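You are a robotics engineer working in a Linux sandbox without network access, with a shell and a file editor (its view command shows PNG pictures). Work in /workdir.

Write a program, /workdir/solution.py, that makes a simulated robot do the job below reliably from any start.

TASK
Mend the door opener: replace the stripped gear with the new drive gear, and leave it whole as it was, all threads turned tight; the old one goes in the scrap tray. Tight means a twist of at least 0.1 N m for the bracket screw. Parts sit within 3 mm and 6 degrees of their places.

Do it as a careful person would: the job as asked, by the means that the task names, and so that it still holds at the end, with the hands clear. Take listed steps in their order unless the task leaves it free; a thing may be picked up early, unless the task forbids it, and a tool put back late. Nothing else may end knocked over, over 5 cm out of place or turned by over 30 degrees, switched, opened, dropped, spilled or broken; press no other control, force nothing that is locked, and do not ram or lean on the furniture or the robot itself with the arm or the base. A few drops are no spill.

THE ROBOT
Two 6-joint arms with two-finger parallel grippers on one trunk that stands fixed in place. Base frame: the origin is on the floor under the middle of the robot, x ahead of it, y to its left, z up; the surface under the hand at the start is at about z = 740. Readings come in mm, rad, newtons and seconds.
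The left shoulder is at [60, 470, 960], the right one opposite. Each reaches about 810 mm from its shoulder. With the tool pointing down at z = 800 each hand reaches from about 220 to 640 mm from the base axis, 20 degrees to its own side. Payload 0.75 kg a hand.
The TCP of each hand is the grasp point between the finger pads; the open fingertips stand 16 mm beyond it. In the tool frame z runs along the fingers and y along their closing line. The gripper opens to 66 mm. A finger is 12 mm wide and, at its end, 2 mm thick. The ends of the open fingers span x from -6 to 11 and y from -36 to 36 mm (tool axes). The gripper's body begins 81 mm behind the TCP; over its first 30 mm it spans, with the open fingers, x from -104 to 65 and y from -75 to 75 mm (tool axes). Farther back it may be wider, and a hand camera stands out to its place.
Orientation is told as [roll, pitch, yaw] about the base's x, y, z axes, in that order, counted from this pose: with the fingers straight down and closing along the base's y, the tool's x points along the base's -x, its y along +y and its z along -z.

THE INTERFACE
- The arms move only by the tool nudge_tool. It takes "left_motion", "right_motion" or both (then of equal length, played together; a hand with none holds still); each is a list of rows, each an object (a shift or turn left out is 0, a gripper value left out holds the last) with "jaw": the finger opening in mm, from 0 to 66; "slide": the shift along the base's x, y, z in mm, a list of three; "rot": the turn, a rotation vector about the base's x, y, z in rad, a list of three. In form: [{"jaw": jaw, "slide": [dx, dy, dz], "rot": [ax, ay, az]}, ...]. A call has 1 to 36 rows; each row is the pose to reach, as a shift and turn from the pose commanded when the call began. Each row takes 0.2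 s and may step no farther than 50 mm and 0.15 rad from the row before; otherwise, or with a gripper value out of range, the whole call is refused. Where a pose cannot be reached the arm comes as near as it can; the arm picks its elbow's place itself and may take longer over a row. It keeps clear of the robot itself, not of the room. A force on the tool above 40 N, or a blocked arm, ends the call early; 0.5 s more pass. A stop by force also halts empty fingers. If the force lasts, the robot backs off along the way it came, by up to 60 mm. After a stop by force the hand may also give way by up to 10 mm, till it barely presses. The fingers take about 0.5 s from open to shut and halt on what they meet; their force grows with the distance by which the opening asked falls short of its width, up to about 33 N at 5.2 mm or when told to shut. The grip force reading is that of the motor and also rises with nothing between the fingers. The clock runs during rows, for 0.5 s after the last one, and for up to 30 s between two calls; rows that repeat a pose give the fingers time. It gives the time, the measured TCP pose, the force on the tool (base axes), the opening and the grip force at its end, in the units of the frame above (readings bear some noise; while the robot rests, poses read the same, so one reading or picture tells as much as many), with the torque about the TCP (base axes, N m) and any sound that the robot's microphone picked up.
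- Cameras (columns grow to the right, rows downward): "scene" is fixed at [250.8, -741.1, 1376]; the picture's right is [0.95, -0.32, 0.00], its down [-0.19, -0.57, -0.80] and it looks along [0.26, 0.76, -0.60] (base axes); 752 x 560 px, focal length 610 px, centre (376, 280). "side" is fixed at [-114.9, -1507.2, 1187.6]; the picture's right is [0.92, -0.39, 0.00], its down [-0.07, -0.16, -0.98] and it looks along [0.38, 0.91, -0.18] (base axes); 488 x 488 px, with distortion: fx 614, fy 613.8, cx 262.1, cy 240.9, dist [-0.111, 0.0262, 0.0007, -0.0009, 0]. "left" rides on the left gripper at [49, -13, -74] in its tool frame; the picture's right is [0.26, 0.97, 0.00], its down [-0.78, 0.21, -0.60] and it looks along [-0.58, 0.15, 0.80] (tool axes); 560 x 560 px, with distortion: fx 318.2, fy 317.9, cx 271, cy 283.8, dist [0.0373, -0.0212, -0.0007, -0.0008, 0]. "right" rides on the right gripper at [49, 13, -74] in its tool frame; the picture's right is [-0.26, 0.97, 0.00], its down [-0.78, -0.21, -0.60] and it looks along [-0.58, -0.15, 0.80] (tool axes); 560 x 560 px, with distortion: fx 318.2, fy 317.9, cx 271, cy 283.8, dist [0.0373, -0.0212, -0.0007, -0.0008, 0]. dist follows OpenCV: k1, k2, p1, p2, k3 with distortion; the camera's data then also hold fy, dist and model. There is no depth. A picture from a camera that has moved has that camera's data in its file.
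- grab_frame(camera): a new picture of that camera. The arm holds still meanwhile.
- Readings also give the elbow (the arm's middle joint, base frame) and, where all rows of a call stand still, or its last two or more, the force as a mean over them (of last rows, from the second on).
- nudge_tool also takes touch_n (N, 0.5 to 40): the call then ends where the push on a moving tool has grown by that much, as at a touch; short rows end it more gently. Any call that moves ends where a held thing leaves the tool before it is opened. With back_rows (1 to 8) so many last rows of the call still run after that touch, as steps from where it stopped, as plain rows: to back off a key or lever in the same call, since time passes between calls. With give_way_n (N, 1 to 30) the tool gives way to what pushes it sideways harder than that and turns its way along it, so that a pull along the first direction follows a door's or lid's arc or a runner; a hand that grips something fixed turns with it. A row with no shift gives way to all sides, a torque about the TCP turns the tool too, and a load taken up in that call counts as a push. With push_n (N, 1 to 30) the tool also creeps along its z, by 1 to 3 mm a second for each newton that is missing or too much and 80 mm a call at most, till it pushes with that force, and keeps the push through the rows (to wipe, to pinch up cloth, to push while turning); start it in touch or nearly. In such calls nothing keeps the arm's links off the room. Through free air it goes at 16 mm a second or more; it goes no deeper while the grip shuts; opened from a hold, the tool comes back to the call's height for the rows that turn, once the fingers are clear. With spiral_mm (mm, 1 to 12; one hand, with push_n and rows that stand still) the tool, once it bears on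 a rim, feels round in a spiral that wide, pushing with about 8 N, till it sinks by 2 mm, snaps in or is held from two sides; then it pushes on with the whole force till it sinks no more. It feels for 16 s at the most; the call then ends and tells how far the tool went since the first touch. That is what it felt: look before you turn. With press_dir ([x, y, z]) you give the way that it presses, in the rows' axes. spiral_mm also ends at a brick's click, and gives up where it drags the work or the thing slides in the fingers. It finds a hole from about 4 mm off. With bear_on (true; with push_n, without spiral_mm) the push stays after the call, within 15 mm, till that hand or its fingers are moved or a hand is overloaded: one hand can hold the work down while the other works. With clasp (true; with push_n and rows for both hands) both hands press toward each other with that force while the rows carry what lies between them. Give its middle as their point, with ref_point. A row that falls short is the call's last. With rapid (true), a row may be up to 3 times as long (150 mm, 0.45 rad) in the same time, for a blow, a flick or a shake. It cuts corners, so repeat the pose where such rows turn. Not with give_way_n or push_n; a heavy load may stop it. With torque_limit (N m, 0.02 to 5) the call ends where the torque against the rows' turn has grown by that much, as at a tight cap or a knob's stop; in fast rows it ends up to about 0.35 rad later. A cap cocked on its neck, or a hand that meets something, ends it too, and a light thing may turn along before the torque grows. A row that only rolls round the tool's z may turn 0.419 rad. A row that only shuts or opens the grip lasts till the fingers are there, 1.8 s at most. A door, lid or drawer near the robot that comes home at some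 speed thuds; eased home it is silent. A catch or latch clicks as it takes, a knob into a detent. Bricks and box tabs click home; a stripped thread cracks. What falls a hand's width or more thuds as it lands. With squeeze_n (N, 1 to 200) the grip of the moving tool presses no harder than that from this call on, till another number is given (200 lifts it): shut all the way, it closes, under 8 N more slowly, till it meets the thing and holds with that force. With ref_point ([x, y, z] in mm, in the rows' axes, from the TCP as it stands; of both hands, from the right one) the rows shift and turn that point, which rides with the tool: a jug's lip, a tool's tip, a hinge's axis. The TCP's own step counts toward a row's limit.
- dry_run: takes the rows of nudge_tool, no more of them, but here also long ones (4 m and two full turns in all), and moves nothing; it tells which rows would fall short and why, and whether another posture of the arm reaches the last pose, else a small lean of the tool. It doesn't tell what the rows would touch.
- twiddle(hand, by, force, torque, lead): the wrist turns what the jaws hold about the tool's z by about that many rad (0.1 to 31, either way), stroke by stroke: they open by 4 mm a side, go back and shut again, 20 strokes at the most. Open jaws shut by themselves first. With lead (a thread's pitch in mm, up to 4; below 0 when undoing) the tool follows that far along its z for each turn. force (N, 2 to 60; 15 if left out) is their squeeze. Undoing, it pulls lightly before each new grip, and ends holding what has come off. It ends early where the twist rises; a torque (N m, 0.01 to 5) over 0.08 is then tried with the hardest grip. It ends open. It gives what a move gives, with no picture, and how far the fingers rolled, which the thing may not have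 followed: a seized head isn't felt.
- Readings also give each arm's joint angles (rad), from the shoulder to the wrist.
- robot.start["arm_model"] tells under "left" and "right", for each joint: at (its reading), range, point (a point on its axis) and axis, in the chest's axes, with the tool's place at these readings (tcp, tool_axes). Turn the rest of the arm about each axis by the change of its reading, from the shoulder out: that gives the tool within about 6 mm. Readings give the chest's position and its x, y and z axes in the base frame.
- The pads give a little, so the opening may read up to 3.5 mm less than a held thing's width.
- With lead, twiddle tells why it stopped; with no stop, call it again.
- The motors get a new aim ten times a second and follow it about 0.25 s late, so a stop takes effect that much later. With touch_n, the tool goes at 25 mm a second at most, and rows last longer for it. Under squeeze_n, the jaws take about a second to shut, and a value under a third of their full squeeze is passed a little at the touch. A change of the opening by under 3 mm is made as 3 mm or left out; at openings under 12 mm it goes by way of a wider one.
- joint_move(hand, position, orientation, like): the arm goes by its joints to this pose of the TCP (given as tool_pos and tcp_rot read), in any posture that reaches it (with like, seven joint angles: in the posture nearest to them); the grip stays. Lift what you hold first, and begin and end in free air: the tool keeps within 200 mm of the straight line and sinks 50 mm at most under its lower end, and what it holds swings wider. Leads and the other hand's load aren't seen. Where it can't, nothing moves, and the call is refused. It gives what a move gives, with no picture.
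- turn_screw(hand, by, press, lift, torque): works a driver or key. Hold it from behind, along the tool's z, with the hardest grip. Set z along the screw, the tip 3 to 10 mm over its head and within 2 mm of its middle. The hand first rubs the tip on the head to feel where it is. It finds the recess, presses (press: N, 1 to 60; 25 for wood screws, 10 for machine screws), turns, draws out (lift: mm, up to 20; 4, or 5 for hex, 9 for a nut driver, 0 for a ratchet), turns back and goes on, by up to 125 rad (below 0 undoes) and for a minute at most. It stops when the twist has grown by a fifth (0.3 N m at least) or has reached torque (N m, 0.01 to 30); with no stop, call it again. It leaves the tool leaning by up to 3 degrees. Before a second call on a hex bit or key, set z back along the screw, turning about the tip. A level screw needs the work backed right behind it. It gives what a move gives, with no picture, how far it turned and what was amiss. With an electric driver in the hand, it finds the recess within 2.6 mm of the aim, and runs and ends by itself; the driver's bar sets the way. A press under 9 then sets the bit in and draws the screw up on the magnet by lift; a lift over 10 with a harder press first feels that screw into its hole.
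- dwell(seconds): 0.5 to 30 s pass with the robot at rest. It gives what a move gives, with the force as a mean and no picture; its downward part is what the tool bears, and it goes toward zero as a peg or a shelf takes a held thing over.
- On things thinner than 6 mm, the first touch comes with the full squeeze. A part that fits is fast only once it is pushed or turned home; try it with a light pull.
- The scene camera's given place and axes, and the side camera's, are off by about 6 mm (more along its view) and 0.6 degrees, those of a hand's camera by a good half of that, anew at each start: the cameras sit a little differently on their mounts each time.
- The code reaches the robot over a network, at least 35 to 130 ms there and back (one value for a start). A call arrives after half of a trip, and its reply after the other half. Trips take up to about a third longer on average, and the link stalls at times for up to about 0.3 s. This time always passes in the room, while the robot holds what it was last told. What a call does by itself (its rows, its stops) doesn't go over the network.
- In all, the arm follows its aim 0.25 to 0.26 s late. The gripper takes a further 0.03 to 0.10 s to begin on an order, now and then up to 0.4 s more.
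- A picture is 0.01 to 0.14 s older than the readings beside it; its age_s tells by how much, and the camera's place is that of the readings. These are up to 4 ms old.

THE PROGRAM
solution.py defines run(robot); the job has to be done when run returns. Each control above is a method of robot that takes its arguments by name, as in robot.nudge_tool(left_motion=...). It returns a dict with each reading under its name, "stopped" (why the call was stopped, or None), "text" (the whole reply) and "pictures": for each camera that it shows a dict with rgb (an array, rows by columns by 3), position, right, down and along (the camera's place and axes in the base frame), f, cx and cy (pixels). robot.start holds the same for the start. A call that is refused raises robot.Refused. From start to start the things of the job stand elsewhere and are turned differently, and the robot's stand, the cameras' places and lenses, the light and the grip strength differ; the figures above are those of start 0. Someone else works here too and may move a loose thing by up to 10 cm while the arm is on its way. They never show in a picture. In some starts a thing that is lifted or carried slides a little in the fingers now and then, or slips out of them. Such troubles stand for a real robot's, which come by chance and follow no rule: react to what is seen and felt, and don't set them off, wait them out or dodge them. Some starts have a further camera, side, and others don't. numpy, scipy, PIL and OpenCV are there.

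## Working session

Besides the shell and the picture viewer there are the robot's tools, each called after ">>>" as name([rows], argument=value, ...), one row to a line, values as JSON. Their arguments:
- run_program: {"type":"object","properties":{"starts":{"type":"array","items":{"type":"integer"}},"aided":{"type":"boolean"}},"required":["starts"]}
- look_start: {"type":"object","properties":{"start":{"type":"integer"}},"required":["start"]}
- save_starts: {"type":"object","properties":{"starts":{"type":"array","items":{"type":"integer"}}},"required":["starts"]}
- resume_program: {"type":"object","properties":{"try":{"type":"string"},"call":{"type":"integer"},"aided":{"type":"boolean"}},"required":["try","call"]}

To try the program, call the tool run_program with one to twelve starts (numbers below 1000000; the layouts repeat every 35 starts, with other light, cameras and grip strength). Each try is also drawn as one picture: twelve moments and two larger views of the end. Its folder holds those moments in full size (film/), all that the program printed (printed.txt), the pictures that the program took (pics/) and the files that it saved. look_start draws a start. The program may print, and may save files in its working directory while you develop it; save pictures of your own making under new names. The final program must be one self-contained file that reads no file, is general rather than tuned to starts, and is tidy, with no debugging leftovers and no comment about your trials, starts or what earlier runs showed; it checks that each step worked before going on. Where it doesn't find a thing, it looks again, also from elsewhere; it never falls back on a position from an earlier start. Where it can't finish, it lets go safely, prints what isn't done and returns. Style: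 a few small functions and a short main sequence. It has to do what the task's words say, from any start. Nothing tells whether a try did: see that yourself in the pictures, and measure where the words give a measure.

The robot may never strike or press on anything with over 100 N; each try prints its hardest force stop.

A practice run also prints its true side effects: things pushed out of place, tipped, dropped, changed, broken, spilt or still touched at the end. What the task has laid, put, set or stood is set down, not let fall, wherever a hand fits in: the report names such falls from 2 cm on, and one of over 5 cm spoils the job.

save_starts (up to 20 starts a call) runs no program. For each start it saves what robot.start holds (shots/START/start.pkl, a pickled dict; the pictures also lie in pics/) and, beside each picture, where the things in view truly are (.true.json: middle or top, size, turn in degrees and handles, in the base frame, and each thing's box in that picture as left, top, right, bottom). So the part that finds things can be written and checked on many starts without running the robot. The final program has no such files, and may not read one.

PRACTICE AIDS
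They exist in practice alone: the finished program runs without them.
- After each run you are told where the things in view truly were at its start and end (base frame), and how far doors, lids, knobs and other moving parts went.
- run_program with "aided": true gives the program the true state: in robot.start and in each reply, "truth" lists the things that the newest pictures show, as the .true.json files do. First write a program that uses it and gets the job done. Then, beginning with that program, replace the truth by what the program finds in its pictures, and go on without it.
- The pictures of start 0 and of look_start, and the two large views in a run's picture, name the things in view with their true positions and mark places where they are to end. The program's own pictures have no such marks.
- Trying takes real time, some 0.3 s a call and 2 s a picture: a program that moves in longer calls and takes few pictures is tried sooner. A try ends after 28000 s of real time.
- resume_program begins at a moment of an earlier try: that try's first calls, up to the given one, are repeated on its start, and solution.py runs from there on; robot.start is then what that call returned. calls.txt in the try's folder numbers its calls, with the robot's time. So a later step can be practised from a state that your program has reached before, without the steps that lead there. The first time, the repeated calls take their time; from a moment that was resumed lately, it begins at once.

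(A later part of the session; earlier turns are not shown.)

```bash
cd /workdir/dev; cat p/d_bench.py p/e_move.py p/f_carry.py
```

```text
# ---------------------------------------------------------------- the bench

PLATFORM = 180, 838


class Bench:
    """The robot, the things before it, and the bare table as far as it has been seen."""

    def __init__(self, robot):
        self.robot, self.now, self.things = robot, robot.start, make_things()
        self.__dict__.update(self.things)
        self.left, self.right = self.arms = Arm(self, 'left'), Arm(self, 'right')
        self.table, self.edge = np.zeros(MAP.shape[:2], bool), PLATFORM[0]
        self.working, self.heard = self.right, ''

    def call(self, name, **arguments):
        reply = getattr(self.robot, name)(**arguments)
        if 'left_tool_pos' in reply:
            self.now, self.heard = reply, f"{self.heard} {reply.get('heard', '')}".strip()
        return reply

    def picture(self, camera):
        self.call('dwell', seconds=.5)
        return self.call('grab_frame', camera=camera)['pictures'][camera]

    def distance(self, P, *ignored):
        """How far the points P are from the nearest thing, or from the robot's own platform."""
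        least = norm(np.maximum(P[:, ::2] - PLATFORM, 0), axis=1)
        for thing in self.things.values():
            if thing.T is not None and thing not in ignored:
                p = ((P - thing.T[:3, 3]) @ thing.T[:3, :3])[:, None]
                low, high = np.hsplit(np.array(thing.boxes), 2)
                d = np.maximum(low - p, p - high)
                least = np.minimum(least, (norm(np.maximum(d, 0), axis=2) + np.minimum(d.max(2), 0)).min(1))
        return least

    def nearest(self, T):
        return min(self.arms, key=lambda arm: norm(T[:3, 3] - arm.shoulder))

    def holder(self):
        return next((arm for arm in self.arms if arm.load), None)

    def on_shaft(self, T):
        return norm((T - self.opener.T)[:2, 3]) < 8 and T[2, 3] > TABLE + 25

    def under(self, T):
        """The loose thing that a part at T lies on, if any."""
        bases = [base for base in (self.tray, self.sprocket) if base.T is not None and not self.on_shaft(base.T)]
        return next((base for base in bases if norm((T - base.T)[:2, 3]) < 1), None)

    def seat(self, part):
        return raised(self.opener.T, part.seat)

    def landmarks(self):
        """The opener's outline: with the bracket while that is on, and its fittings while the screwdriver is out."""
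        if any(arm.load is self.driver for arm in self.arms):
            return np.vstack([self.opener.edges, FITTINGS])
        if self.bracket.T is not None and self.on_shaft(self.bracket.T):
            return self.opener.edges
        return np.vstack([PLATE, POSTS])

    def scene(self):
        view = View(self.picture('scene'))  #D
        self.note(None, view)  #D
        return view  #D
        return View(self.picture('scene'))

    def lookouts(self, thing):
        """Pictures from ever more places, those nearest to the thing's last place first.

        Each new search for a thing turns to the scene camera later, so that one picture cannot mislead it for good.
        """
        thing.searches += 1
        places = [(arm, pose((x, y * arm.side, 1050), pointing(0, tilt)))
                  for y in (260, 130, 400) for arm in self.arms[::-1] for x, tilt in ((270, 0), (350, .4))]
        if thing.T is not None:
            places.sort(key=lambda place: abs(place[1][1, 3] - thing.T[1, 3]))
        for count, (arm, T) in enumerate(places, 1):
            if count >= min(thing.searches, 4):
                yield self.scene()
            arm.travel(T)
            yield arm.view()

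    def past_opener(self, view):
        """The view less all that the opener hides."""
        for box in self.opener.boxes if self.opener.T is not None else ():
            view = view.without(apply(self.opener.T, list(itertools.product(*zip(box[:3], box[3:])))))
        return view

    def search(self, thing, view, heights):
        """The best fit of a thing that stands at one of these heights over the table."""
        self.map_table(view)
        tries = [(self.past_opener(view), TABLE), *((view, TABLE + z) for z in heights)]
        T, good, z = best_fit((*thing.search(seen, z), z) for seen, z in tries)
        say('find', thing.name, None if T is None else T[:3, 3], good)  #D
        return None if T is None else raised(flat(T), z - T[2, 3]), good

    def find(self, thing, views=(), heights=(0,)):
        """Find a thing in these views or else in new ones, with a closer look at whatever is much like it."""
        for group in itertools.chain([views], zip(self.lookouts(thing))):
            T, good = best_fit(self.search(thing, view, heights) for view in group)
            if .25 < good < thing.sure:
                arm, x, y = self.nearest(T), *T[:2, 3]
                arm.travel(arm.within_reach(pose((max(x - 40, 260), y, 1030), pointing(0))))
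                T, good = self.search(thing, arm.view(), heights)
            if good >= thing.sure:
                thing.T = T
                return
        raise Failed(f'the {thing.name} was not found')

    def map_table(self, view):
        self.table |= cv2.morphologyEx(brown(*view.plan(TABLE)).astype(np.uint8), cv2.MORPH_CLOSE, np.ones((7, 7))) > 0


def orient(bench, arm):
    """Fit an arm's model to the opener from high above it. Gives that view."""
    arm.doubt = arm.doubt + spread(*[.005] * 6, 2, 2, 2)
    for shift in ((-50, 0, 290), (-90, 40, 290), (-30, -40, 290), (-70, 0, 290)):
        arm.travel(arm.within_reach(pose(apply(bench.opener.T, shift) + [0, 30 * arm.side, 0], pointing(0))))
        view = arm.view()
        if view.located:
            return view
    raise Failed(f'the {arm.name} hand does not see the opener')


def front_edge(bench, arm):
    """The x at which the table ends toward the robot: a long, straight step from grey to brown, seen from above."""
    arm.travel(pose((300, 130 * arm.side, 1050), pointing(0, -.2)))
    r, _, b = arm.view().plan(TABLE)
    tint, x = (r - b) / (r + b + 1), MAP[0, :-8, 0]
    length = 2 * ((tint[:, 8:] - tint[:, :-8] > .14) & (r[:, :-8] > 0)).sum(0)
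    say('edge', x[(length > 240) & (x < bench.opener.T[0, 3] - 90)].max(initial=0), length.max(), 'opener', bench.opener.T[0, 3])  #D
    return x[(length > 240) & (x < bench.opener.T[0, 3] - 90)].max(initial=PLATFORM[0])


def survey(bench):
    """Find all things, and fit each arm's model to the opener."""
    views = [View(bench.now['pictures']['scene'])]
    for arm in bench.arms:
        arm.sync()
        arm.go(pose([*arm.true()[:2, 3], arm.home[2, 3]], pointing(0)), 35)
        for x, y, least in ((0, 0, .9), (80, 0, .85), (40, 70, .8), (40, -70, .7)):
            arm.go(pose((x, y, 0)) @ arm.home, 35)
            if arm.calibrate(least):
                break
        else:
            raise Failed(f'the {arm.name} camera does not see its fingers')
    views.append(bench.scene())
    bench.find(bench.opener, views)
    for part in (bench.cap, bench.sprocket, bench.bracket, bench.old):
        part.T = bench.seat(part)
    for arm in bench.arms:
        views.insert(0, orient(bench, arm))
    for view in views:
        bench.map_table(view)
    for thing in (bench.block, bench.tray, bench.new):
        bench.find(thing, views)
    bench.driver.T = bench.block.T @ HOLSTER
    bench.edge = front_edge(bench, bench.right)
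# ---------------------------------------------------------------- choosing a grip and a place

NEVER = 1e4  # the cost of what cannot be done


def stance(arm, part, grip, T, any_yaw):
    """The cost of holding a part at T with this grip, and the part's pose at the best yaw."""
    bench, best = arm.bench, (NEVER, T)
    ahead = heading(T[:3, 3] - arm.shoulder) - heading(-grip[:, 0])
    lift = TABLE + 130 - T[2, 3] if bench.on_shaft(T) else 40
    for option in [spun(T, ahead + yaw) for yaw in sorted(np.arange(-5, 6) * .35, key=abs)] if any_yaw else [T]:
        hand = option @ grip
        cost = (max(50 * lean(hand), 150 * lean(hand) - 56) + 4 * arm.twist(hand) ** 2
                + .3 * max(norm(arm.stretch(hand)) - 565, 0) + 200 * max(.22 - arm.crook(hand), 0))
        if cost < best[0] and abs(arm.twist(hand)) < 2.3 and norm(arm.stretch(raised(hand, lift))) < arm.REACH:
            room = min(arm.room(hand, False), arm.room(raised(hand, lift), False))
            if not bench.on_shaft(T) and not part.round:
                room = min(room, bench.distance(apply(option, part.bulk - UP * 15), part, bench.sprocket).min() - 8)
            best = min(best, (cost + 2 * max(15 - room, 0) + 6 * max(3 - room, 0), option), key=first)
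    return best


def holds(bench, part, goal=None):
    """Ways to hold a part where it is, or at a goal: the cost, the arm, the grip and the part's pose."""
    if goal is None and part.T is None:
        return [(0, bench.holder(), part.grip, None)]
    pairs = [(bench.holder(), part.grip)] if part.T is None else itertools.product(bench.arms, part.grips())
    T, any_yaw = (part.T, part.round) if goal is None else (goal, part.round or not bench.on_shaft(goal))
    return [(cost, arm, grip, P) for arm, grip in pairs for cost, P in [stance(arm, part, grip, T, any_yaw)]]


def free_spot(bench, part, *trips):
    """The cost and pose of the best bare place for the part.

    Each further trip to that place names a part, its height there, and the holds at the trip's other end.
    """
    table = bench.table & (MAP[..., 0] > bench.edge)
    inside = 2 * cv2.distanceTransform(table.astype(np.uint8), cv2.DIST_L2, 3)[::6, ::6].ravel()
    P = np.c_[MAP[::6, ::6].reshape(-1, 2), np.full(len(inside), TABLE)]
    P = P[(inside > 42) & (bench.distance(P, part) > part.patch[0] / 2 + 20)]
    trips = [(thing, z, sorted(ways, key=first)) for thing, z, ways in [(part, 0, holds(bench, part)), *trips]]
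    best = NEVER, None
    for p in sorted(P, key=lambda p: norm(p - bench.opener.T[:3, 3])):
        away = p - bench.opener.T[:3, 3]
        cost = norm(away) / 12 + max(away[0], 0) / 6 + sum(ways[0][0] for _, _, ways in trips)
        for thing, z, ways in trips:
            extra = NEVER
            for there, arm, grip, _ in ways:
                if there < ways[0][0] + min(extra, best[0] - cost, 30):
                    extra = min(extra, there - ways[0][0] + stance(arm, thing, grip, level(p + UP * z), True)[0])
            cost += extra
        best = min(best, (cost, level(p)), key=first)
    say('free spot', part.name, best[0], None if best[1] is None else best[1][:3, 3])  #D
    return best


def choose(bench, part, goal):
    """The arm, the grip and the part's two poses for one trip to the goal, or to a stop on the way."""
    def cheapest(goal):
        ends = zip(holds(bench, part), holds(bench, part, goal))
        return min(((a[0] + b[0], *a[1:], b[3]) for a, b in ends), key=first)

    cost, *way = cheapest(goal)
    if part.T is None and (cost > 90 or part.askew or part.misses % 3 == 0):
        cost, *way = cheapest(resting_place(bench, part))
    elif part.round and part.T is not None and cost > 50:
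        relay, stop = free_spot(bench, part, (part, 0, holds(bench, part, goal)))
        if relay < min(cost - 10, NEVER) and norm((stop - part.T)[:3, 3]) > 30:
            cost, *way = cheapest(stop)
    say('choose', part.name, way[0].name, 'cost', cost, 'tilt', np.degrees(lean(way[1])), *[f'{T[:3, 3].round()} {way[0].twist(T @ way[1]):.2f} {way[0].clearance(T @ way[1], False):.0f}' for T in way[2:] if T is not None])  #D
    if cost >= NEVER:
        raise Failed(f'the {part.name} is out of reach')
    return way


def bare_place(bench, part, *riders):
    """A place on the table for a part and the riders that are to be laid on it."""
    _, place = free_spot(bench, part, *((rider, part.height, holds(bench, rider)) for rider in riders))
    if place is None:
        raise Failed(f'there is no room for the {part.name}')
    return place


def resting_place(bench, part, *riders):
    """Where a part waits. The bracket rides on the parked sprocket, so that its screws hang free."""
    if part is bench.bracket:
        return raised(bench.sprocket.T, bench.sprocket.height)
    return bare_place(bench, part, *riders)
# ---------------------------------------------------------------- moving a part

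SHAFT_TOP, LEDGES = 114.5, (0, 18, 50, 82)
SHIFTS = [(0, 0, 0), (0, 0, 0), (1.5, 0, 0), (-1.5, 0, 0), (0, 1.5, 0), (0, -1.5, 0)]


def spot_aslant(view, part, near, least):
    T, good = part.aslant(view, near)
    say('aslant', part.name, T[:3, 3], np.degrees(lean(T)), good)  #D
    if good > least:
        part.T = T
    return good > least


def spot(arm, part):
    """Look for the part close to where it should be, and note its place. Tells whether it was seen."""
    view, bench = arm.view(), arm.bench
    if bench.on_shaft(part.T):
        T, good = part.fit(view, part.T, (2, 2, 3), (.01, .01), (5, 3, 2, 2))
        say('spot on shaft', part.name, gap_to(part.T, T)[:3], np.degrees(gap_to(part.T, T)[3:]), good); tell(bench, part.name)  #D
        return view.located and good > .45 and norm(gap_to(part.T, T)[:3]) < 4
    T, good = part.search(view, part.T[2, 3], part.T, 130)
    say('spot', part.name, gap_to(part.T, T)[:3], np.degrees(gap_to(part.T, T)[3:]), good); tell(bench, part.name)  #D
    if good > .48:
        part.T = flat(T) if lean(T) < .12 else T
    return part.fell and spot_aslant(view, part, flat(T), max(good + .12, .6)) or good > .48


def confirm(arm, thing):
    """Make sure that a thing is still about where it was. If not, find it and start over."""
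    was = thing.T
    if not spot(arm, thing):
        if not arm.bench.on_shaft(was):
            arm.bench.find(thing)
        raise Missed(f'the {thing.name} is not where it was')
    if norm((thing.T - was)[:3, 3]) > 20 or abs(lean(thing.T) - lean(was)) > .15:
        raise Missed(f'the {thing.name} has moved')


def let_go(arm, place):
    part = arm.load
    arm.jaw(min(part.width + 20, 64))
    arm.load, part.T, part.fell, part.askew = None, place, False, False
    arm.go(arm.over(arm.true(), 40), 12, free=False)


def take(arm, part, grip, start):
    """Pinch the part and lift it clear."""
    arm.jaw(min(part.width + 24, 64), 1)
    arm.travel(arm.over(start @ grip, 40))
    confirm(arm, part)
    start = spun(part.T, heading(start[:, 0])) if part.round else part.T
    arm.settle(arm.over(start @ grip), 2)
    arm.go(raised(start @ grip, 2), 8)
    arm.settle(start @ grip, 1.3)
    arm.jaw(0, 3, squeeze_n=200)
    say('pinched', part.name, gap_to(start @ grip, arm.true())[:3], arm.get('finger_gap'), arm.get('ft_force'))  #D
    arm.load, part.grip, part.held, part.places, part.T = part, grip, inv(arm.true()) @ start, [start], None
    part.held[1, 3] = 0
    if abs(arm.get('finger_gap') - part.width) > 3.2:
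        let_go(arm, start)
        raise Missed(f'the {part.name} was not gripped well')
    if not arm.ease(raised(arm.over(start @ grip), 4), 1):
        arm.ease(start @ grip, -1)
        let_go(arm, start)
        raise Stuck(f'the {part.name} does not come up')


def in_hand(arm, part):
    """Note how the part sits in the fingers, in which it may have slid down or swung. Gives the view."""
    view, tool, best = arm.view(of_load=True), arm.true(), (None, 0.)
    axes = turn(UP * heading(np.cross(tool[:3, 1], UP)))
    for swing, slide in itertools.product((0, .15, -.15, .4, -.4), (0, 6, 12)):
        guess = tool @ pose(UP * slide) @ about(PINCH, [0, swing, 0]) @ part.held
        best = best_fit([best, part.fit(view, guess, (3, .7, 3), (.01, .07), axes=axes, height=max(part.pinch, 4))])
        if best[1] > .75:
            break
    T, good = best if best[1] else (tool @ part.held, 0.)  #D
    say('in hand', part.name, gap_to(part.held, inv(tool) @ T)[:3], np.degrees(gap_to(part.held, inv(tool) @ T)[3:]), good, 'at', T[:3, 3], arm.get('finger_gap')); tell(arm.bench, part.name)  #D
    arm.check_grip()
    if best[1] > .45:
        part.held = inv(tool) @ best[0]
    part.askew = best[1] < .45 or lean(part.grip @ part.held) > .22
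    return view


def peek(arm, goal, base):
    """Look past the load at the thing that it is to go on. Gives the goal as seen from there."""
    def fault(T):
        view = arm.masked(T, part)
        return norm(T - above) / 400 - view.shows(lay(view, base.edges, was)[1]).mean() - min(arm.room(T), 15) / 30

    part, was = arm.load, base.T
    above = raised(arm.over(goal @ part.grip), base.standoff)
    poses = [above @ pose((x, y, 0)) for x in (0, 30, 70, 110) for y in (-110, -80, -55, 55, 80, 110)]
    arm.travel(sorted(poses, key=fault)[part.misses % 4])
    say('peek', (inv(above) @ arm.true())[:3, 3], fault(arm.true()))  #D
    if base is arm.bench.opener:
        arm.view()
    else:
        confirm(arm, base)
    return pose((base.T - was)[:3, 3] * [1, 1, 0]) @ goal


def bring(arm, part, goal):
    """Hold the part over the goal. Gives the pose that the hand has when the part is there."""
    bench, hand = arm.bench, goal @ part.grip
    arm.travel(arm.over(hand))
    part.places.insert(0, goal)
    if not in_hand(arm, part).sharp and bench.on_shaft(goal):
        peek(arm, goal, bench.opener)
        arm.travel(arm.over(hand))
        in_hand(arm, part)
    hand = pose((goal - hand @ part.held)[:3, 3]) @ hand if part.round or part.askew else goal @ inv(part.held)
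    arm.settle(arm.over(hand), 2)
    return hand


def slide_on(arm, part, hand):
    """Slide the part down the shaft and press it home. Tells whether it is there."""
    bench, snaps = arm.bench, part is arm.bench.cap
    bench.heard = ''
    if part.askew:
        return False
    arm.land(part.held[:3, 3], apply(bench.opener.T, UP * SHAFT_TOP) + SHIFTS[part.misses % 6], 5, 4)
    if arm.seek(hand) > 12:
        return False
    if snaps:
        in_hand(arm, part)
    if not part.askew:
        arm.press(hand, 25 if snaps else 7)
    return 'snap' in bench.heard or not snaps


def set_down(arm, part, hand):
    arm.ease(hand, -1, rocks=0)
    arm.press(raised(hand, -8), 7)
    return True


def put(arm, part, goal):
    """Bring the held part over the goal, lower it until it rests, and let go."""
    hand = bring(arm, part, goal)
    down = (slide_on if arm.bench.on_shaft(goal) else set_down)(arm, part, hand)
    say('pressed', gap_to(hand, arm.true())[:3], arm.get('ft_force')); tell(arm.bench, part.name)  #D
    if not down or arm.true()[2, 3] > hand[2, 3] + 9:
        arm.go(arm.over(hand), 8, free=False)
        in_hand(arm, part)
        raise Missed(f'the {part.name} does not go down')
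    let_go(arm, goal)
    confirm(arm, part)


def move(bench, part, goal):
    """Move a part to the goal, which may lie on a loose thing, in one trip or more."""
    for _ in range(3):
        arm, grip, start, end = choose(bench, part, goal)
        if start is not None:
            take(arm, part, grip, start)
        put(arm, part, peek(arm, end, bench.under(end)) if bench.under(end) else end)
        if norm((end - goal)[:3, 3]) < 1:
            return
    raise Failed(f'the {part.name} could not be moved')


def track(arm, part):
    """Find a part that has fallen: in its place, caught aslant on the shaft, or wherever it has come to lie."""
    bench, part.fell = arm.bench, True
    top = raised(bench.opener.T, SHAFT_TOP - 8)
    for place in part.places:
        shaft = bench.on_shaft(place)
        part.T = bench.seat(part) if shaft else place
        arm.travel(arm.over(level((top if shaft else place)[:3, 3], heading(place[:, 0])) @ part.grip, 40))
        if spot(arm, part) or shaft and spot_aslant(arm.view(), part, top, .6):
            return
    bench.find(part, heights=LEDGES)


def recover(bench):
    """After a miss: see where a lost load has gone, and fit the working arm to the opener afresh."""
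    arm = bench.working
    part = arm.load
    if part:
        part.misses += 1
    if part and not arm.holds():
        arm.load = None
        arm.jaw(20)
        arm.go(raised(arm.true(), 25), free=False)
        arm.jaw(64)
        if part is bench.driver:
            part.T = bench.block.T @ HOLSTER
        else:
            track(arm, part)
    if bench.opener.T is not None and not (arm.load and part.misses % 2):
        orient(bench, arm)
```

```bash
cd /workdir/dev; cat p/g_screws.py p/h_driver.py p/y_main.py p/z_run.py
```

```text
# ---------------------------------------------------------------- turning a screw by hand

RISE, PITCH, STROKE = 6, 1, 2.8
LEAD = PITCH * STROKE / np.pi


def leaning(arm, p, angle):
    """The pose with the fingertips at p and the wrist at that angle, leaning outward no more than the reach needs."""
    poses = [pose(p, pointing(heading(p - arm.shoulder), tilt)) for tilt in np.arange(0, .3, .01)]
    T = next((T for T in poses if norm(arm.stretch(T @ pose(-UP * TIPS))) < 584), poses[-1])
    return T @ level((0, 0, 0), angle) @ pose(-TIPS)


def visit(bench, name):
    """Bring the nearer hand over a screw. Gives that arm, and the place of the head when it is seated."""
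    seated = apply(bench.opener.T, SCREWS[name])
    arm = bench.nearest(pose(seated))
    arm.jaw(30, 1)
    arm.travel(leaning(arm, seated + UP * 25, 0))
    arm.view()
    return arm, seated


def head_height(arm, seated):
    """How far a screw's head stands over its seat, as seen from two sides; None if it is not upright in its hole."""
    arm.jaw(30, 1)
    arm.go(leaning(arm, seated + UP * 25, arm.wrist()), free=False)
    for angles in ((-1.3, 1.3), (.8, -.8), (-1.7, .3)):
        T, doubt, seen = pose(seated + UP * RISE / 2), spread(1, 1, 4, .01, .01, .01), 0
        for angle in angles:
            arm.roll(angle - arm.wrist())
            view = arm.view()
            T, good, doubt = fit(view, HEAD, T, T[:3, 3], doubt + spread(.4, .4, .2, 0, 0, 0), reaches=(8, 5, 3, 2, 2))
            seen += view.located * good
            say('  head', T[:3, 3] - seated, good, view.located); tell(arm.bench, 'bracket screw')  #D
        if seen > 1.4:
            return T[2, 3] - seated[2]


def pinch_head(arm, p, angle, squeeze):
    """Pinch a head with the fingertips at p and the wrist at that angle."""
    arm.jaw(21, 1)
    arm.go(leaning(arm, p + UP * 16, arm.wrist()), free=False)
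    arm.roll(angle - arm.wrist())
    arm.go(leaning(arm, p + UP * 8, arm.wrist()), free=False)
    for _ in range(3):
        arm.land(TIPS, p, 4.5, 2, .8)
        if apply(arm.true(), TIPS)[2] < p[2] + 1.8:
            break
    arm.jaw(0, 3, squeeze_n=squeeze)


def stroke(arm, p, way, squeeze, legs):
    """Pinch a head and roll it, inward if way is 1. Tells whether the fingers stayed on it and round its middle."""
    pinch_head(arm, p, -way * STROKE, squeeze)
    a = apply(arm.true(), TIPS) - p  #D
    for leg in range(legs):
        arm.roll((way * STROKE - arm.wrist()) / (legs - leg), 0 if leg else 3)
        say('  stroke', a, apply(arm.true(), TIPS) - p, arm.get('ft_force'), arm.get('finger_gap'))  #D
        if arm.get('finger_gap') < 8 or norm((apply(arm.true(), TIPS) - p)[:2]) > 5.3:
            arm.jaw(21)
            arm.go(raised(arm.true(), 12), free=False)
            return False
    return True


def spin(bench, name, way):
    """Run a screw in to its seat (way 1) or out of its thread (way -1) with the fingers.

    The head's height and the strokes so far tell how many are left; one more is added to be sure.
    """
    (arm, seated), height, gone, finished = visit(bench, name), 0, 0, False
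    for _ in range(10):
        before, height = height, head_height(arm, seated)
        if height is None and way < 0:
            return
        if height is None:
            raise Missed(f'the {name} screw is not in its hole')
        left = max(height if way > 0 else RISE - min(height + .6, gone), 0)
        if finished and left < (1.2 if abs(height - before) > .5 else 2.6):
            return
        strokes = 4 if left > 4.5 else int(left / LEAD) + 2
        styles = [(9, 4) if way > 0 and left - k * LEAD < 1.5 else (200, 1) if way < 0 and height < 2 else (14, 1)
                  for k in range(strokes)]
        held = next((k for k, style in enumerate(styles) if not stroke(arm, seated - UP, way, *style)), strokes)
        gone, finished = gone + held * LEAD, left <= 4.5 and (held == strokes or way > 0)
    raise Failed(f'the {name} screw does not turn')
# ---------------------------------------------------------------- tightening with the screwdriver

HANDLE, SLEEVE, BIT, SLANT, SWEEP, TIGHT = 132, 189.3, 4.5, .43, .9, .27


def sight_driver(arm):
    """Look down on the block and note its place. Gives the screwdriver's axis if it stands there as expected."""
    block, driver = arm.bench.block, arm.bench.driver
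    was = block.T
    arm.travel(arm.within_reach(was @ HOLSTER @ pose((0, 25, 260), pointing(0))))
    view = arm.view()
    T, good = block.search(view, TABLE, block.T, 130)
    say('block', gap_to(block.T, T)[:3], good); tell(arm.bench, 'screw block', 'screwdriver')  #D
    if good > .5:
        block.T = flat(T)
    else:
        arm.bench.find(block)
    driver.T = block.T @ HOLSTER
    ends = [P[:3, 3] - driver.T[:3, 3] for P in view.patches(yellow, driver.T[2, 3] + 195, (34, 34))]
    axis = min(ends, key=norm, default=np.full(3, 99))
    say('driver', axis)  #D
    if good < .5 or norm((block.T - was)[:2, 3]) > 25 or norm(axis[:2]) > 18:
        raise Missed('the screwdriver was not seen standing in its block')
    return axis


def take_driver(bench):
    """Draw the screwdriver out of its block, with the hand tilted against it. Gives the arm."""
    arm, driver = bench.nearest(bench.driver.T), bench.driver
    arm.jaw(64, 1)
    axis, ahead = sight_driver(arm), heading(driver.T[:3, 3] - arm.shoulder)
    square = (heading(driver.T[:, 0]) - ahead + np.pi / 4) % (np.pi / 2) - np.pi / 4
    driver.T = pose(driver.T[:3, 3], turn(np.cross(UP, axis / norm(axis))) @ turn(UP * (ahead + square)))
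    grip = pose(UP * HANDLE, pointing(0, SLANT)) @ pose((-2, 0, 0))
    hand = driver.T @ grip
    arm.go(raised(hand, 115))
    arm.go(hand, 12)
    arm.settle(hand, 1.5)
    arm.jaw(0, 3, squeeze_n=200)
    say('pinched', gap_to(hand, arm.true())[:3], arm.get('finger_gap'), arm.get('ft_force'))  #D
    driver.grip, driver.held = grip, inv(raised(grip, (arm.true() - hand)[2, 3]))
    arm.load, driver.places, driver.T, driver.collar = driver, [driver.T], None, None
    arm.go(raised(hand, 85), 8, free=False)
    say('lifted', gap_to(hand, arm.true())[:3], arm.get('finger_gap'), arm.get('ft_force'))  #D
    arm.check_grip()
    return arm


def dark_tip(views, u, span=36):
    """The upper end of the narrow patch near the pixel u that is dark in all these views, if there is one."""
    x, y = np.maximum(u - span, 0).astype(int)
    light = np.max([view.rgb[y:y + 2 * span, x:x + 2 * span, :3].max(2) for view in views], 0)
    sharp, soft = (cv2.GaussianBlur(light, (0, 0), sigma) for sigma in (1, 3))
    around = cv2.morphologyEx(soft, cv2.MORPH_CLOSE, np.ones((21, 21)))
    at = np.unravel_index(np.argmin(soft / around), soft.shape)
    _, labels = cv2.connectedComponents((sharp < .7 * sharp[at] + .3 * around[at]).astype(np.uint8))
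    patch = np.argwhere(labels == labels[at])[:, ::-1]
    end = patch[patch[:, 1] < patch[0, 1] + 12]
    say('dark', end.mean(0) + (x, y), np.ptp(patch, axis=0), soft[at] / around[at])  #D
    if np.ptp(end[:, 0]) < 17 and end[0, 1] > max(at[0] - 12, 0) and soft[at] < .8 * around[at]:
        return end.mean(0) + (x, y)


def collar_length(view, T):
    """The yellow collar's length in the picture: it grows as the screwdriver slants in the fingers."""
    u = np.linspace(*view.project(apply(T, [UP * 60, UP * HANDLE])), 800)
    yellowness = view.colour(u + np.array([[[-3, 0]], [[0, 0]], [[3, 0]]])).sum(0) @ [.5, .5, -1, 0]
    rise = yellowness[12:] - yellowness[:-12]
    return norm(view.ray(u[rise.argmax()]) - view.ray(u[rise.argmin()]))


def slide_of(view, T):
    """How far the screwdriver has slid down from the pose T, by the end of its sleeve near the picture's border."""
    slides = np.arange(25, -25, -.25)
    u = view.project(apply(T, [[(-10, y, SLEEVE - slide) for slide in slides] for y in (-8.4, 8.4)]))
    r, g, b, _ = view.colour(u).mean(0).T
    slide = slides[np.argmax(np.where(u[..., 1].min(0) > len(view.rgb), slides <= 0, b < .3 * (r + g) - 8))]
    return slide if abs(slide) > 3 else 0


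def sight_tip(arm, views):
    """Note how the screwdriver sits in the fingers: roughly by its handle, then by its tip if that is in view."""
    driver, view, tool = arm.load, views[-1], arm.true()
    slide, collar = slide_of(view, tool @ driver.held), collar_length(view, tool @ driver.held)
    swing = 3.7 * (collar + .003 * slide - driver.collar) if driver.collar else 0
    driver.held, driver.collar = about(PINCH, [0, swing, 0]) @ driver.held @ pose(-UP * slide), collar
    say('collar', driver.collar, slide, driver.held[:3, 3])  #D
    now, eye = tool @ driver.held, view.T[:3, 3]
    pinch, bit = apply(tool, PINCH), apply(now, UP * BIT)
    u = dark_tip(views, view.project(bit))
    if u is None:
        return view.project(bit)[1] < 10
    axis = pinch - eye - view.ray(u) * ((bit - eye) @ now[:3, 2]) / (view.ray(u) @ now[:3, 2])
    driver.held = inv(tool) @ about(pinch, np.cross((pinch - bit) / norm(pinch - bit), axis / norm(axis))) @ now
    say('tip', driver.held[:3, 3], (arm.true() @ driver.held)[:3, 3]); tell(arm.bench, 'screwdriver')  #D
    return True


def hover(arm, T):
    """Hold the screwdriver at the pose T, having seen it against more than one background. Gives the last view."""
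    views = []
    for shift in (14, 0, -14, 0):
        arm.travel(arm.within_reach(T @ pose((abs(shift) / 2, shift, abs(shift))) @ inv(arm.load.held), 2))
        views.append(arm.view())
        if not shift and sight_tip(arm, views):
            return views[-1]
    raise Missed('the tip of the screwdriver was not seen')


def pinpoint(view, E, p):
    """Where the view shows the small round mark E that should lie at the point p, and how well."""
    T, good, _ = best_fit(fit(view, E, pose(p), p, spread(4, 4, .1, .01, .01, .01), guess, (5, 3, 2, 2))
                          for guess in sweep(view, E, pose(p), 15, 2, 2) + [pose(p)])
    say('pinpoint', T[:3, 3] - p, good)  #D
    return T[:3, 3], good


def driving(arm, head, angle, height):
    """The screwdriver's pose over a head, leaning outward no more than the arm's reach needs."""
    for tilt in np.arange(0, .33, .01):
        T = pose(head, pointing(heading(head - arm.shoulder), tilt) @ DOWN) @ level((0, 0, 0), angle)
        if norm(arm.stretch(T @ inv(arm.load.held))) < 592:
            break
    return T @ pose(UP * height)


def drive(arm, head):
    """Bear down on a head and swing the hand round the tip. Tells whether the screw came tight."""
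    driver, twists, trim = arm.load, [0], np.zeros(3)
    for angle in np.arange(SWEEP, -SWEEP - .4, -.11):
        trim[2] = max((arm.true() @ driver.held)[2, 3] - head[2], -4)
        T = driving(arm, head + trim, angle, 0)
        arm.go(T @ inv(driver.held), free=False, bear=.025 + .04 * max(twists[-1], 0))
        arm.check_grip()
        trim[:2] += .4 * (head - (arm.true() @ driver.held)[:3, 3])[:2]
        twists.append(arm.get('moment') @ T[:3, 2])
        say('  sweep', angle, (arm.true() @ driver.held)[:3, 3] - head, arm.get('ft_force') @ T[:3, :3], twists[-1], [t['yaw'] for t in DEV.get('truth', []) if t['name'] == 'bracket screw' and abs(t['centre'][1] - head[1]) < 30])  #D
        tight = min(twists[-2:]) > TIGHT or twists[-1] > 1.6 * TIGHT
        if tight or angle < -SWEEP and twists[-1] < TIGHT / 2:
            break
    for height in range(20, 70, 10):
        arm.go(raised(driving(arm, head, angle + .08, 0), height) @ inv(driver.held), 6, free=False)
        say('  out', (arm.true() @ driver.held)[:3, 3] - head)  #D
        if (arm.true() @ driver.held)[2, 3] > head[2] + 10:
            return tight
    raise Failed('the screwdriver is caught in a screw')


def tighten(bench, name):
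    """Tighten a screw with the screwdriver, which is gripped anew when it has turned in the fingers."""
    driver, place = bench.driver, apply(bench.opener.T, SCREWS[name])
    for shift in 3 * SHIFTS:
        if bench.holder() and abs(lean(driver.held) - SLANT) > .11:
            return_driver(bench)
        arm = bench.holder() or take_driver(bench)
        view = hover(arm, driving(arm, apply(bench.opener.T, SCREWS['right']), SWEEP, 22))
        if name != 'right':
            arm.travel(driving(arm, place, SWEEP, 22) @ inv(driver.held))
            view = arm.view()
        head, good = pinpoint(view, HEAD, place)
        head = (head if good > .6 else place) + shift
        say('lean', lean(driving(arm, head, SWEEP, 0)), lean(driving(arm, head, 0, 0)))  #D
        arm.go(driving(arm, head, SWEEP, 14) @ inv(driver.held))
        arm.land(driver.held[:3, 3], head, 4.5, 4)
        if drive(arm, head):
            return
    raise Failed(f'the {name} screw does not come tight')


def stand_driver(arm):
    """Lower the screwdriver into its hole and let go."""
    block, driver = arm.bench.block, arm.load
    yaw = heading(driver.places[0][:, 0])
    aside = pose((-30 - 6 * driver.misses, 18 + 2 * driver.misses, 0))
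    view = hover(arm, level(apply(block.T @ HOLSTER, UP * 92), yaw) @ aside)
    guesses = [block.T, *sweep(view, block.edges, block.T, 60)]
    T, good = best_fit(block.fit(view, guess, (5, 5, 2), (.01, .01)) for guess in guesses)
    say('block', gap_to(block.T, T)[:3], good)  #D
    hole, clear = pinpoint(view, HOLE, apply(flat(T) @ HOLSTER, UP * 65))
    if min(good / .2, clear / .5) < 1:
        raise Missed('the hole in the screwdriver block was not seen')
    block.T = flat(T)
    hand = level(hole - UP * 65, yaw) @ inv(driver.held)
    arm.go(raised(hand, 82))
    arm.land(driver.held[:3, 3], hole + SHIFTS[driver.misses % 6], 6, 8)
    arm.ease(hand, -1)
    arm.press(hand, 5)
    say('stood', gap_to(hand, arm.true())[:3], arm.get('ft_force'))  #D
    if not -10 < arm.true()[2, 3] - hand[2, 3] < 15:
        arm.go(raised(hand, 90), 8, free=False)
        raise Missed('the screwdriver does not go into its block')
    arm.jaw(60)
    arm.load, driver.T = None, hand @ driver.held
    arm.go(raised(arm.true(), 115), 15, free=False)


def return_driver(bench):
    if bench.holder():
        stand_driver(bench.holder())
    sight_driver(bench.working)
# ---------------------------------------------------------------- the job

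def park(bench, part, *riders):
    move(bench, part, resting_place(bench, part, *riders))


def scrap(bench, part):
    move(bench, part, level([*bench.tray.T[:2, 3], TABLE + 4]))


def take_off_bracket(bench):
    """Park the bracket. If its screws still hold it, undo them further."""
    try:
        park(bench, bench.bracket)
    except Stuck:
        for name in SCREWS:
            spin(bench, name, -1)
        raise


def refit(bench, part):
    move(bench, part, bench.seat(part))


def refit_bracket(bench):
    """Seat the bracket, and again if a screw has tipped over instead of finding its post."""
    refit(bench, bench.bracket)
    for name in SCREWS:
        if head_height(*visit(bench, name)) is None:
            raise Missed(f'the {name} screw is not in its hole')


def go_home(bench):
    for arm in bench.arms:
        arm.travel_alone(arm.home)


def lay_down(bench):
    """Lower the load, if there is one, to a bare place and let go. The screwdriver is laid nearly flat."""
    arm = bench.holder()
    if arm:
        part = arm.load
        _, place = stance(arm, part, part.grip, bare_place(bench, part), True)
        if part is bench.driver:
            place = spun(place, heading(place[:3, 3] - arm.shoulder)) @ pose((-100, 0, 0), turn([0, 1.3, 0]))
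        hand = place @ inv(part.held)
        arm.travel(arm.over(hand))
        set_down(arm, part, hand)
        let_go(arm, place)


def attempt(bench, action, *arguments):
    """Do one step, and start it over after a miss."""
    for tries_left in range(6, -1, -1):
        try:
            if tries_left < 6:
                recover(bench)
            return action(bench, *arguments)
        except (Missed, bench.robot.Refused) as trouble:
            say('MISSED', trouble)  #D
            if not tries_left:
                raise Failed(trouble) from trouble
            print(f'Trying again: {trouble}.')


def give_up(bench):
    """Put away what is held, and take the hands clear."""
    has_driver = any(arm.load is bench.driver for arm in bench.arms)
    for action in [return_driver] * has_driver + [lay_down, go_home]:
        try:
            attempt(bench, action)
        except Failed as trouble:
            print(f'While clearing up: {trouble}.')


def plan(bench):
    return [('find the things', survey),
            ('take off the cap', park, bench.cap),
            ('take off the sprocket', park, bench.sprocket, bench.bracket),
            ('undo the left screw', spin, 'left', -1),
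            ('undo the right screw', spin, 'right', -1),
            ('take off the bracket', take_off_bracket),
            ('put the stripped gear in the tray', scrap, bench.old),
            ('fit the new gear', refit, bench.new),
            ('put the bracket back', refit_bracket),
            ('run in the right screw', spin, 'right', 1),
            ('run in the left screw', spin, 'left', 1),
            ('tighten the right screw', tighten, 'right'),
            ('tighten the left screw', tighten, 'left'),
            ('put the screwdriver back', return_driver),
            ('put the sprocket back', refit, bench.sprocket),
            ('put the cap back', refit, bench.cap),
            ('clear the hands', go_home)]
def run(robot):
    bench = Bench(robot)
    steps = plan(bench)
    for done, (_, action, *arguments) in enumerate(steps):
        try:
            attempt(bench, action, *arguments)
        except Failed as trouble:
            print(f'Stopped: {trouble}. Not done:', ', '.join(text for text, *_ in steps[done:]))
            return give_up(bench)
    print('The new gear is in, and the opener is whole again.')
```

```bash
cd /workdir/dev; cat p/harness.py mp.py xs.py x_stand.py x_fall.py
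```

```text
# ---- development harness
import zlib, base64, pickle, traceback, time
np.set_printoptions(precision=2, suppress=True, linewidth=220)
DEV = {}


def say(*a):
    a = ['%4d %5.0f' % (DEV['n'], DEV['bench'].now['clock']), *[('%.2f' % x if isinstance(x, float) else x) for x in a]]
    print(*a, file=open('say.txt', 'a'))
    if str(a[1]).startswith(('## end', '## FAIL')):
        print(*a)


def tell(bench, *names):
    """truth as the newest reply has it"""
    for t in DEV.get('truth', []):
        if any(n in t['name'] for n in names):
            say('   *', t['name'], t.get('centre'), t.get('yaw'), t.get('tilt'))


def run(robot):
    import copy
    states, log, notes = {}, [], []
    DEV['n'] = 0

    def keep(step):
        b = DEV['bench']
        robot_, b.robot = b.robot, None
        now, b.now = b.now, {k: v for k, v in b.now.items() if k not in ('pictures', 'truth', 'text', 'arm_model')}
        if step >= 0 or DEV['n'] not in states:
            states[DEV['n']] = zlib.compress(pickle.dumps((step, DEV['n'], dump(b))))
        b.robot, b.now = robot_, now

    def dump(b):
        things = {k: {a: getattr(t, a) for a in ('T', 'held', 'grip', 'places', 'misses', 'fell', 'askew', 'collar') if hasattr(t, a)} for k, t in b.things.items()}
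        arms = [{k: v for k, v in a.__dict__.items() if k not in ('bench', 'load', 'picture')} for a in b.arms]
        loads = [[k for k, t in b.things.items() if t is a.load] for a in b.arms]
        return things, arms, loads, np.packbits(b.table), b.now

    plain = Bench.call

    def call(self, name, **kw):
        keep(-1)
        DEV['n'] += 1
        reply = plain(self, name, **kw)
        if 'truth' in reply:
            DEV['truth'] = reply['truth']
        log.append((DEV['n'], name, kw, {k: v for k, v in reply.items() if k != 'pictures'}))
        return reply

    def note(self, arm, view):
        pic = dict(rgb=cv2.imencode('.png', view.rgb[..., :3].astype(np.uint8))[1], f=view.f, c=view.c, dist=view.dist, T=view.T,
                   hidden=np.packbits(view.hidden))
        notes.append(dict(n=DEV['n'], cam=arm.name if arm else 'scene', pic=pic, tool=arm.true() if arm else None,
                          gap=arm.get('finger_gap') if arm else None, truth=DEV.get('truth'),
                          things={k: (t.T, t.held) for k, t in self.things.items()}))
    Bench.call, Bench.note = call, note
    plain_send = Arm.send
    rng = np.random.default_rng([int(abs(robot.start['left_tool_pos'][0]) * 10), int(abs(robot.start['right_tool_pos'][1]) * 10), DROP[3] if DROP else 0])
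    DEV['rows'] = rng.integers(DROP[1], DROP[2]) if DROP else 1e9

    def send(self, steps, jaw=None, **options):
        if self.load and DROP and DEV.get('step') == DROP[0] and DEV['rows'] >= 0 and self.true()[2, 3] > DROP[4]:
            k = DEV['rows']
            DEV['rows'] -= len(steps)
            if DEV['rows'] < 0:
                steps = (list(steps) + [steps[-1]] * 3)[:k + 3]
                rows = [dict(slide=d[:3].tolist(), rot=d[3:].tolist(), **({'jaw': self.load.width + 4} if i >= k else {})) for i, d in enumerate(steps)]
                self.bench.call('nudge_tool', **{self.name + '_motion': rows})
                self.bench.call('nudge_tool', **{self.name + '_motion': [dict(jaw=0)] * 3})
                self.sync()
                self.bench.picture('scene')
                say('DROPPED', self.load.name, 'at', self.true()[:3, 3] - self.bench.opener.T[:3, 3], [(t['name'], (t['centre'] - self.bench.opener.T[:3, 3]).round(), t.get('tilt')) for t in DEV.get('truth', []) if self.load.name.split()[-1] in t['name'] and t.get('centre')])
                self.bench.scene()
                return False
        return plain_send(self, steps, jaw, **options)
    Arm.send = send
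    first = 0
    if STATE:
        first, DEV['n'], (things, arms, loads, table, now) = pickle.loads(zlib.decompress(base64.b64decode(STATE)))
        init, Arm.__init__ = Arm.__init__, lambda self, bench, name: None
        bench = Bench(robot)
        for k, d in things.items():
            bench.things[k].__dict__.update(d)
        for a, d, load in zip(bench.arms, arms, loads):
            a.__dict__.update(d, bench=bench, load=bench.things[load[0]] if load else None)
        bench.table = np.unpackbits(table)[:bench.table.size].reshape(bench.table.shape).astype(bool)
        if 'left_tool_pos' not in bench.now:
            bench.now = now
    else:
        bench = Bench(robot)
    DEV['bench'] = bench
    k = first
    try:
        steps = plan(bench)
        for k, (text, action, *args) in enumerate(steps):
            if 0 <= first <= k < LAST and (not ONLY or k in ONLY):
                DEV['step'] = k
                keep(k)
                say('##', k, text)
                t0 = time.process_time()
                attempt(bench, action, *args)
        k = min(LAST, len(steps))
        if first >= 0: keep(k)
        say('## end', k, 'cpu', time.process_time())
        if 'extra' in globals():
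            extra(bench)
    except Exception:
        print(traceback.format_exc().splitlines()[-1]); say(traceback.format_exc())
        say('## FAILED in', k)
    finally:
        pickle.dump(log, open('log.pkl', 'wb'))
        pickle.dump(notes, open('notes.pkl', 'wb'))
        pickle.dump(states, open('states.pkl', 'wb'))
"""mp.py [last=N] [from=RUN:START:STEP|cCALL] [x=extra] [final] [only=0,1,2] [drop=STEP,ROWMIN,ROWMAX,SEED,ZMIN]"""
import zlib,sys,pickle,base64,glob,re
o=dict(a.split('=') if '=' in a else (a,1) for a in sys.argv[1:]); state=None
src='\n\n'.join(open(f).read().rstrip('\n')+'\n' for f in sorted(glob.glob('/workdir/dev/p/[a-y]_*.py')))
if 'final' in o:
    src=''.join(l for l in src.splitlines(True) if not l.rstrip().endswith('#D'))+'\n\n'+open('/workdir/dev/p/z_run.py').read()
else:
    if 'from' in o:
        r,st,k=o['from'].split(':'); d=glob.glob(f'/workdir/runs/{int(r):03d}_start{st}')[0]
        n,s=[(n,s) for n,s in pickle.load(open(d+'/states.pkl','rb')).items() if (n==int(k[1:]) if k[0]=='c' else pickle.loads(zlib.decompress(s))[0]==int(k))][0]
        state=base64.b64encode(s if k[0]!='c' and 'step' not in o else zlib.compress(pickle.dumps((int(o.get('step',-1)),*pickle.loads(zlib.decompress(s))[1:])))).decode(); print('resume',d.split('/')[-1],'call',n)
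    if 'x' in o: src+='\n\n'+open(f"/workdir/dev/{o['x']}.py").read()
    src+=open('/workdir/dev/p/harness.py').read()+f"\nSTATE = {state!r}\nLAST = {o.get('last',99)}\nONLY = [{o.get('only','')}]\nDROP = [{o.get('drop','')}]\n"
open(o.get('out','/workdir/solution.py'),'w').write(src); compile(src,'s','exec')
NIP, POINT = np.array([3.8, 0, 13]), np.array([0, 0, -15.7])


def screw_outline(cue):
    sides = [line((0, s * r, a), (0, s * r, b), (0, s, 0), cue, step=1.2)
             for s in (-1, 1) for r, a, b in ((3, -15, -5), (5.4, -2, 2))]
    return np.vstack([ring(5.4, 2.25, cue, 4.5, 20), *sides, line((0, -2, -16), (0, 2, -16), (0, 0, -1), cue, step=1.2)])


def lying(p, yaw, slope=1.35):
    """The pose of a screw whose head lies at p, with its tip toward the heading yaw."""
    return level(p, yaw) @ pose(R=turn([0, -slope, 0]))


def fit_screw(view, T, shift=5):
    axes = np.kron(np.eye(2), turn(UP * heading(-T[:, 2])))
    doubt = axes @ spread(shift, shift, .3, .001, .1, .25) @ axes.T
    view = view.coarser(T[:3, 3], .6)
    return best_fit(fit(view, screw_outline(cue), T, T[:3, 3], doubt, reaches=(7, 5, 3, 2, 2)) for cue in (-BLUE, STEEL))[:2]
def screw_thing(bench):
    if 'screw' not in bench.things:
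        bench.screw = bench.things['screw'] = Thing('screw', (11, 11, 0), None, steel, (0, 0, 0), width=10.8, round=False,
                                                    bulk=POINT[None], hull=turned((5.4, 2), (3, -16)))
    return bench.screw


def screw_trip(bench, T, hole):
    screw = bench.screw
    grips = [pose(R=pointing(0, -tilt)) @ pose(-NIP) for tilt in (.5, .6, .7, .8)]
    ways = [(stance(arm, screw, grip, T, False)[0] + cost, arm, grip, end) for arm in bench.arms for grip in grips
            for cost, end in [stance(arm, screw, grip, level(hole + UP * 12), True)]]
    for w in ways: say('way', w[0], w[1].name, lean(w[2]), w[1].twist(T @ w[2]), w[1].twist(w[3] @ w[2]))
    return min(ways, key=first)


def take_screw(arm, T, grip):
    screw = arm.bench.screw
    arm.jaw(22, 1)
    arm.travel(arm.within_reach(pose(T[:3, 3] + UP * 45, pointing(heading(-T[:, 2])))))
    T, good = fit_screw(arm.view(), T)
    say('screw', apply(inv(arm.bench.opener.T), T[:3, 3]), np.degrees([heading(-T[:, 2]), lean(T)]), good); tell(arm.bench, 'bracket screw')
    arm.travel(raised(T @ grip, 20))
    T, good = fit_screw(arm.view(), T, 2)
    say('screw', apply(inv(arm.bench.opener.T), T[:3, 3]), np.degrees([heading(-T[:, 2]), lean(T)]), good)
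    arm.go(raised(T @ grip, 14))
    arm.land(NIP, T[:3, 3], 7, 1, .8)
    arm.jaw(0, 3, squeeze_n=200)
    say('pinched', gap_to(T @ grip, arm.true())[:3], np.degrees(gap_to(T @ grip, arm.true())[3:]), arm.get('finger_gap'), arm.get('ft_force'))
    arm.load, screw.grip, screw.held = screw, grip, inv(arm.true()) @ T
    screw.held[1, 3] = 0
    arm.go(raised(T @ grip, 25), 8, free=False)
    arm.check_grip()
    arm.view(of_load=True); tell(arm.bench, 'bracket screw')


def insert_screw(arm, end, hole):
    screw = arm.load
    arm.travel(raised(end @ inv(screw.held), 14))
    view, tool = arm.view(of_load=True), arm.true()
    tell(arm.bench, 'bracket screw')
    now = tool @ screw.held
    T, good, _ = fit(view, ring(5.4, 2.25, LIGHT, 4.5, 20), now, now[:3, 3], spread(2, 2, .5, .01, .01, .01), reaches=(10, 7, 5, 3, 2))
    say('in hand', gap_to(now, T)[:3], good, 'at', apply(inv(arm.bench.opener.T), T[:3, 3]), view.sharp)
    if good > .5:
        screw.held = inv(tool) @ T
    arm.land(apply(screw.held, POINT), hole, 3, 5)
    arm.view(of_load=True); tell(arm.bench, 'bracket screw')
    arm.jaw(21)
    arm.load = None
    arm.go(raised(arm.true(), 25), free=False)
    arm.view(); tell(arm.bench, 'bracket screw')


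def extra(bench):
    arm = bench.working = bench.right
    arm.sync()
    screw_thing(bench)
    view = orient(bench, arm)
    for name in ('left', 'right'):
        hole = apply(bench.opener.T, SCREWS[name]) - UP * 2
        T, good = best_fit(fit_screw(view, lying(hole + UP * 5.2, a, 1.17) @ pose(UP * 12) @ pose(-UP * 0)) if 0 else
                           fit_screw(view, lying(hole + UP * 5.2 - 12 * np.array([np.cos(a), np.sin(a), 0]), a, 1.17)) for a in np.arange(12) * np.pi / 6)
        cost, arm, grip, end = screw_trip(bench, T, hole)
        say('trip', cost, arm.name)
        if cost < NEVER:
            take_screw(arm, T, grip)
            insert_screw(arm, end, hole)
            say('height', head_height(*visit(bench, name)))
def extra(bench):
    arm = bench.working = bench.left
    arm.sync()
    arm.load = None
    arm.jaw(64)
    arm.go(raised(arm.true(), 25), free=False)
    for p in ((-50, 0, 290), (20, 50, 250), (20, 0, 200), (60, 100, 200), (0, 100, 200), (60, 20, 150)):
        arm.travel(arm.within_reach(pose(apply(bench.opener.T, p), pointing(0))))
        arm.view()
        tell(bench, 'new')
    arm.travel(arm.home)
    bench.scene()
```

```bash
cd /workdir/runs; ls | sed 's/_start.*//' | uniq -c | tail -45 | tr '\n' ';'; echo; for d in $(ls -d 096_* 097_* 099_* 100_* 103_* 104_* 107_* 2>/dev/null); do echo "$d: $(grep -v '^The new gear is in' $d/printed.txt | cut -c1-90 | sed 's/Trying again: //' | tr '\n' '|' | cut -c1-330)"; done
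```

```text
     10 067;     12 068;      1 069;      5 070;      4 071;     12 072;      1 076;      6 077;      1 078;     12 079;     12 080;     12 081;     12 082;     12 083;      1 084;      1 085;      1 086;     12 087;      1 088;      1 089;      1 090;      1 091;     12 092;     12 093;      1 094;     12 095;     12 096;     12 097;     12 098;     12 099;     12 100;     11 101;     12 102;     12 103;     12 104;      1 105;      2 106;     12 107;      1 108;      1 109;      1 110;      1 111;      1 112;      1 113;     12 114;
096_start1000: 
096_start1001: 
096_start1002: 
096_start1003: 
096_start1004: 
096_start1005: 
096_start1006: 
096_start1007: 
096_start1008: 
096_start1009: 
096_start1010: 
096_start1011: 
097_start1012: 
097_start1013: Stopped: the bracket is out of reach. Not done: put the bracket back, run in the right scr|
097_start1014: 
097_start1015: 
097_start1016: 
097_start1017: 
097_start1018: 
097_start1019: Stopped: the screwdriver was not seen standing in its block. Not done: tighten the right s|
097_start1020: 
097_start1021: 
097_start1022: 
097_start1023: 
099_start1024: 
099_start1025: the new gear is not where it was.|
099_start1026: the new gear has moved.|
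099_start1027: 
099_start1028: the scrap tray has moved.|
099_start1029: 
099_start1030: 
099_start1031: 
099_start1032: 
099_start1033: 
099_start1034: the scrap tray has moved.|
099_start1035: 
100_start1036: 
100_start1037: the scrap tray has moved.|
100_start1038: 
100_start1039: 
100_start1040: 
100_start1041: the sprocket is not in the hand.|
100_start1042: 
100_start1043: 
100_start1044: the bracket is not in the hand.|
100_start1045: the scrap tray has moved.|
100_start1046: 
100_start1047: 
103_start1019: the sprocket is not where it was.|the new gear has moved.| 973  1575 ## end 17 cpu 40.84|
103_start1026: the new gear has moved.| 964  1569 ## end 17 cpu 45.50|
103_start1031:  942  1537 ## end 17 cpu 39.02|
103_start1034: the scrap tray has moved.| 929  1551 ## end 17 cpu 34.10|
103_start1037: the scrap tray has moved.| 987  1522 ## end 17 cpu 34.50|
103_start1043: the right arm was stopped on its way.|the sprocket has moved.|the sprocket was not gripped well.|the sprocket was not gripped well.|the sprocket was not gripped well.|the sprocket was not gripped well.|<run_path>.Failed: the sprocket was not gripped well| 175   308 ## FAILED in 2|
103_start1047:  950  1584 ## end 17 cpu 42.99|
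103_start1049: the scrap tray has moved.|1392  2101 ## end 17 cpu 41.60|
103_start1050:  945  1504 ## end 17 cpu 36.53|
103_start1051:  953  1477 ## end 17 cpu 38.66|
103_start1052: the left screw is not in its hole.|the left screw is not in its hole.|1071  1770 ## end 17 cpu 39.04|
103_start1057:  927  1502 ## end 17 cpu 36.01|
104_start1059: 
104_start1060: 
104_start1061: 
104_start1062: 
104_start1063: 
104_start1064: 
104_start1065: 
104_start1066: the sprocket is not where it was.|Stopped: the sprocket was not found. Not done: take off the bracket, put the stripped gear|
104_start1067: 
104_start1068: the right arm was stopped on its way.|the scrap tray has moved.|
104_start1069: the new gear is not in the hand.|the shaft cap has moved.|
104_start1070: 
107_start1071: 
107_start1072: the sprocket is not in the hand.|the bracket is not in the hand.|the left screw is not in its hole.|the left screw is not in its hole.|the left screw is not in its hole.|the left screw is not in its hole.|the left screw is not in its hole.|the left screw is not in its hole.|Stopped: the left screw is not in its hole. Not done: p
107_start1073: 
107_start1074: 
107_start1075: 
107_start1076: the hole in the screwdriver block was not seen.|
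107_start1077: 
107_start1078: 
107_start1079: 
107_start1080: the left arm was stopped on its way.|
107_start1081: 
107_start1082: 
```

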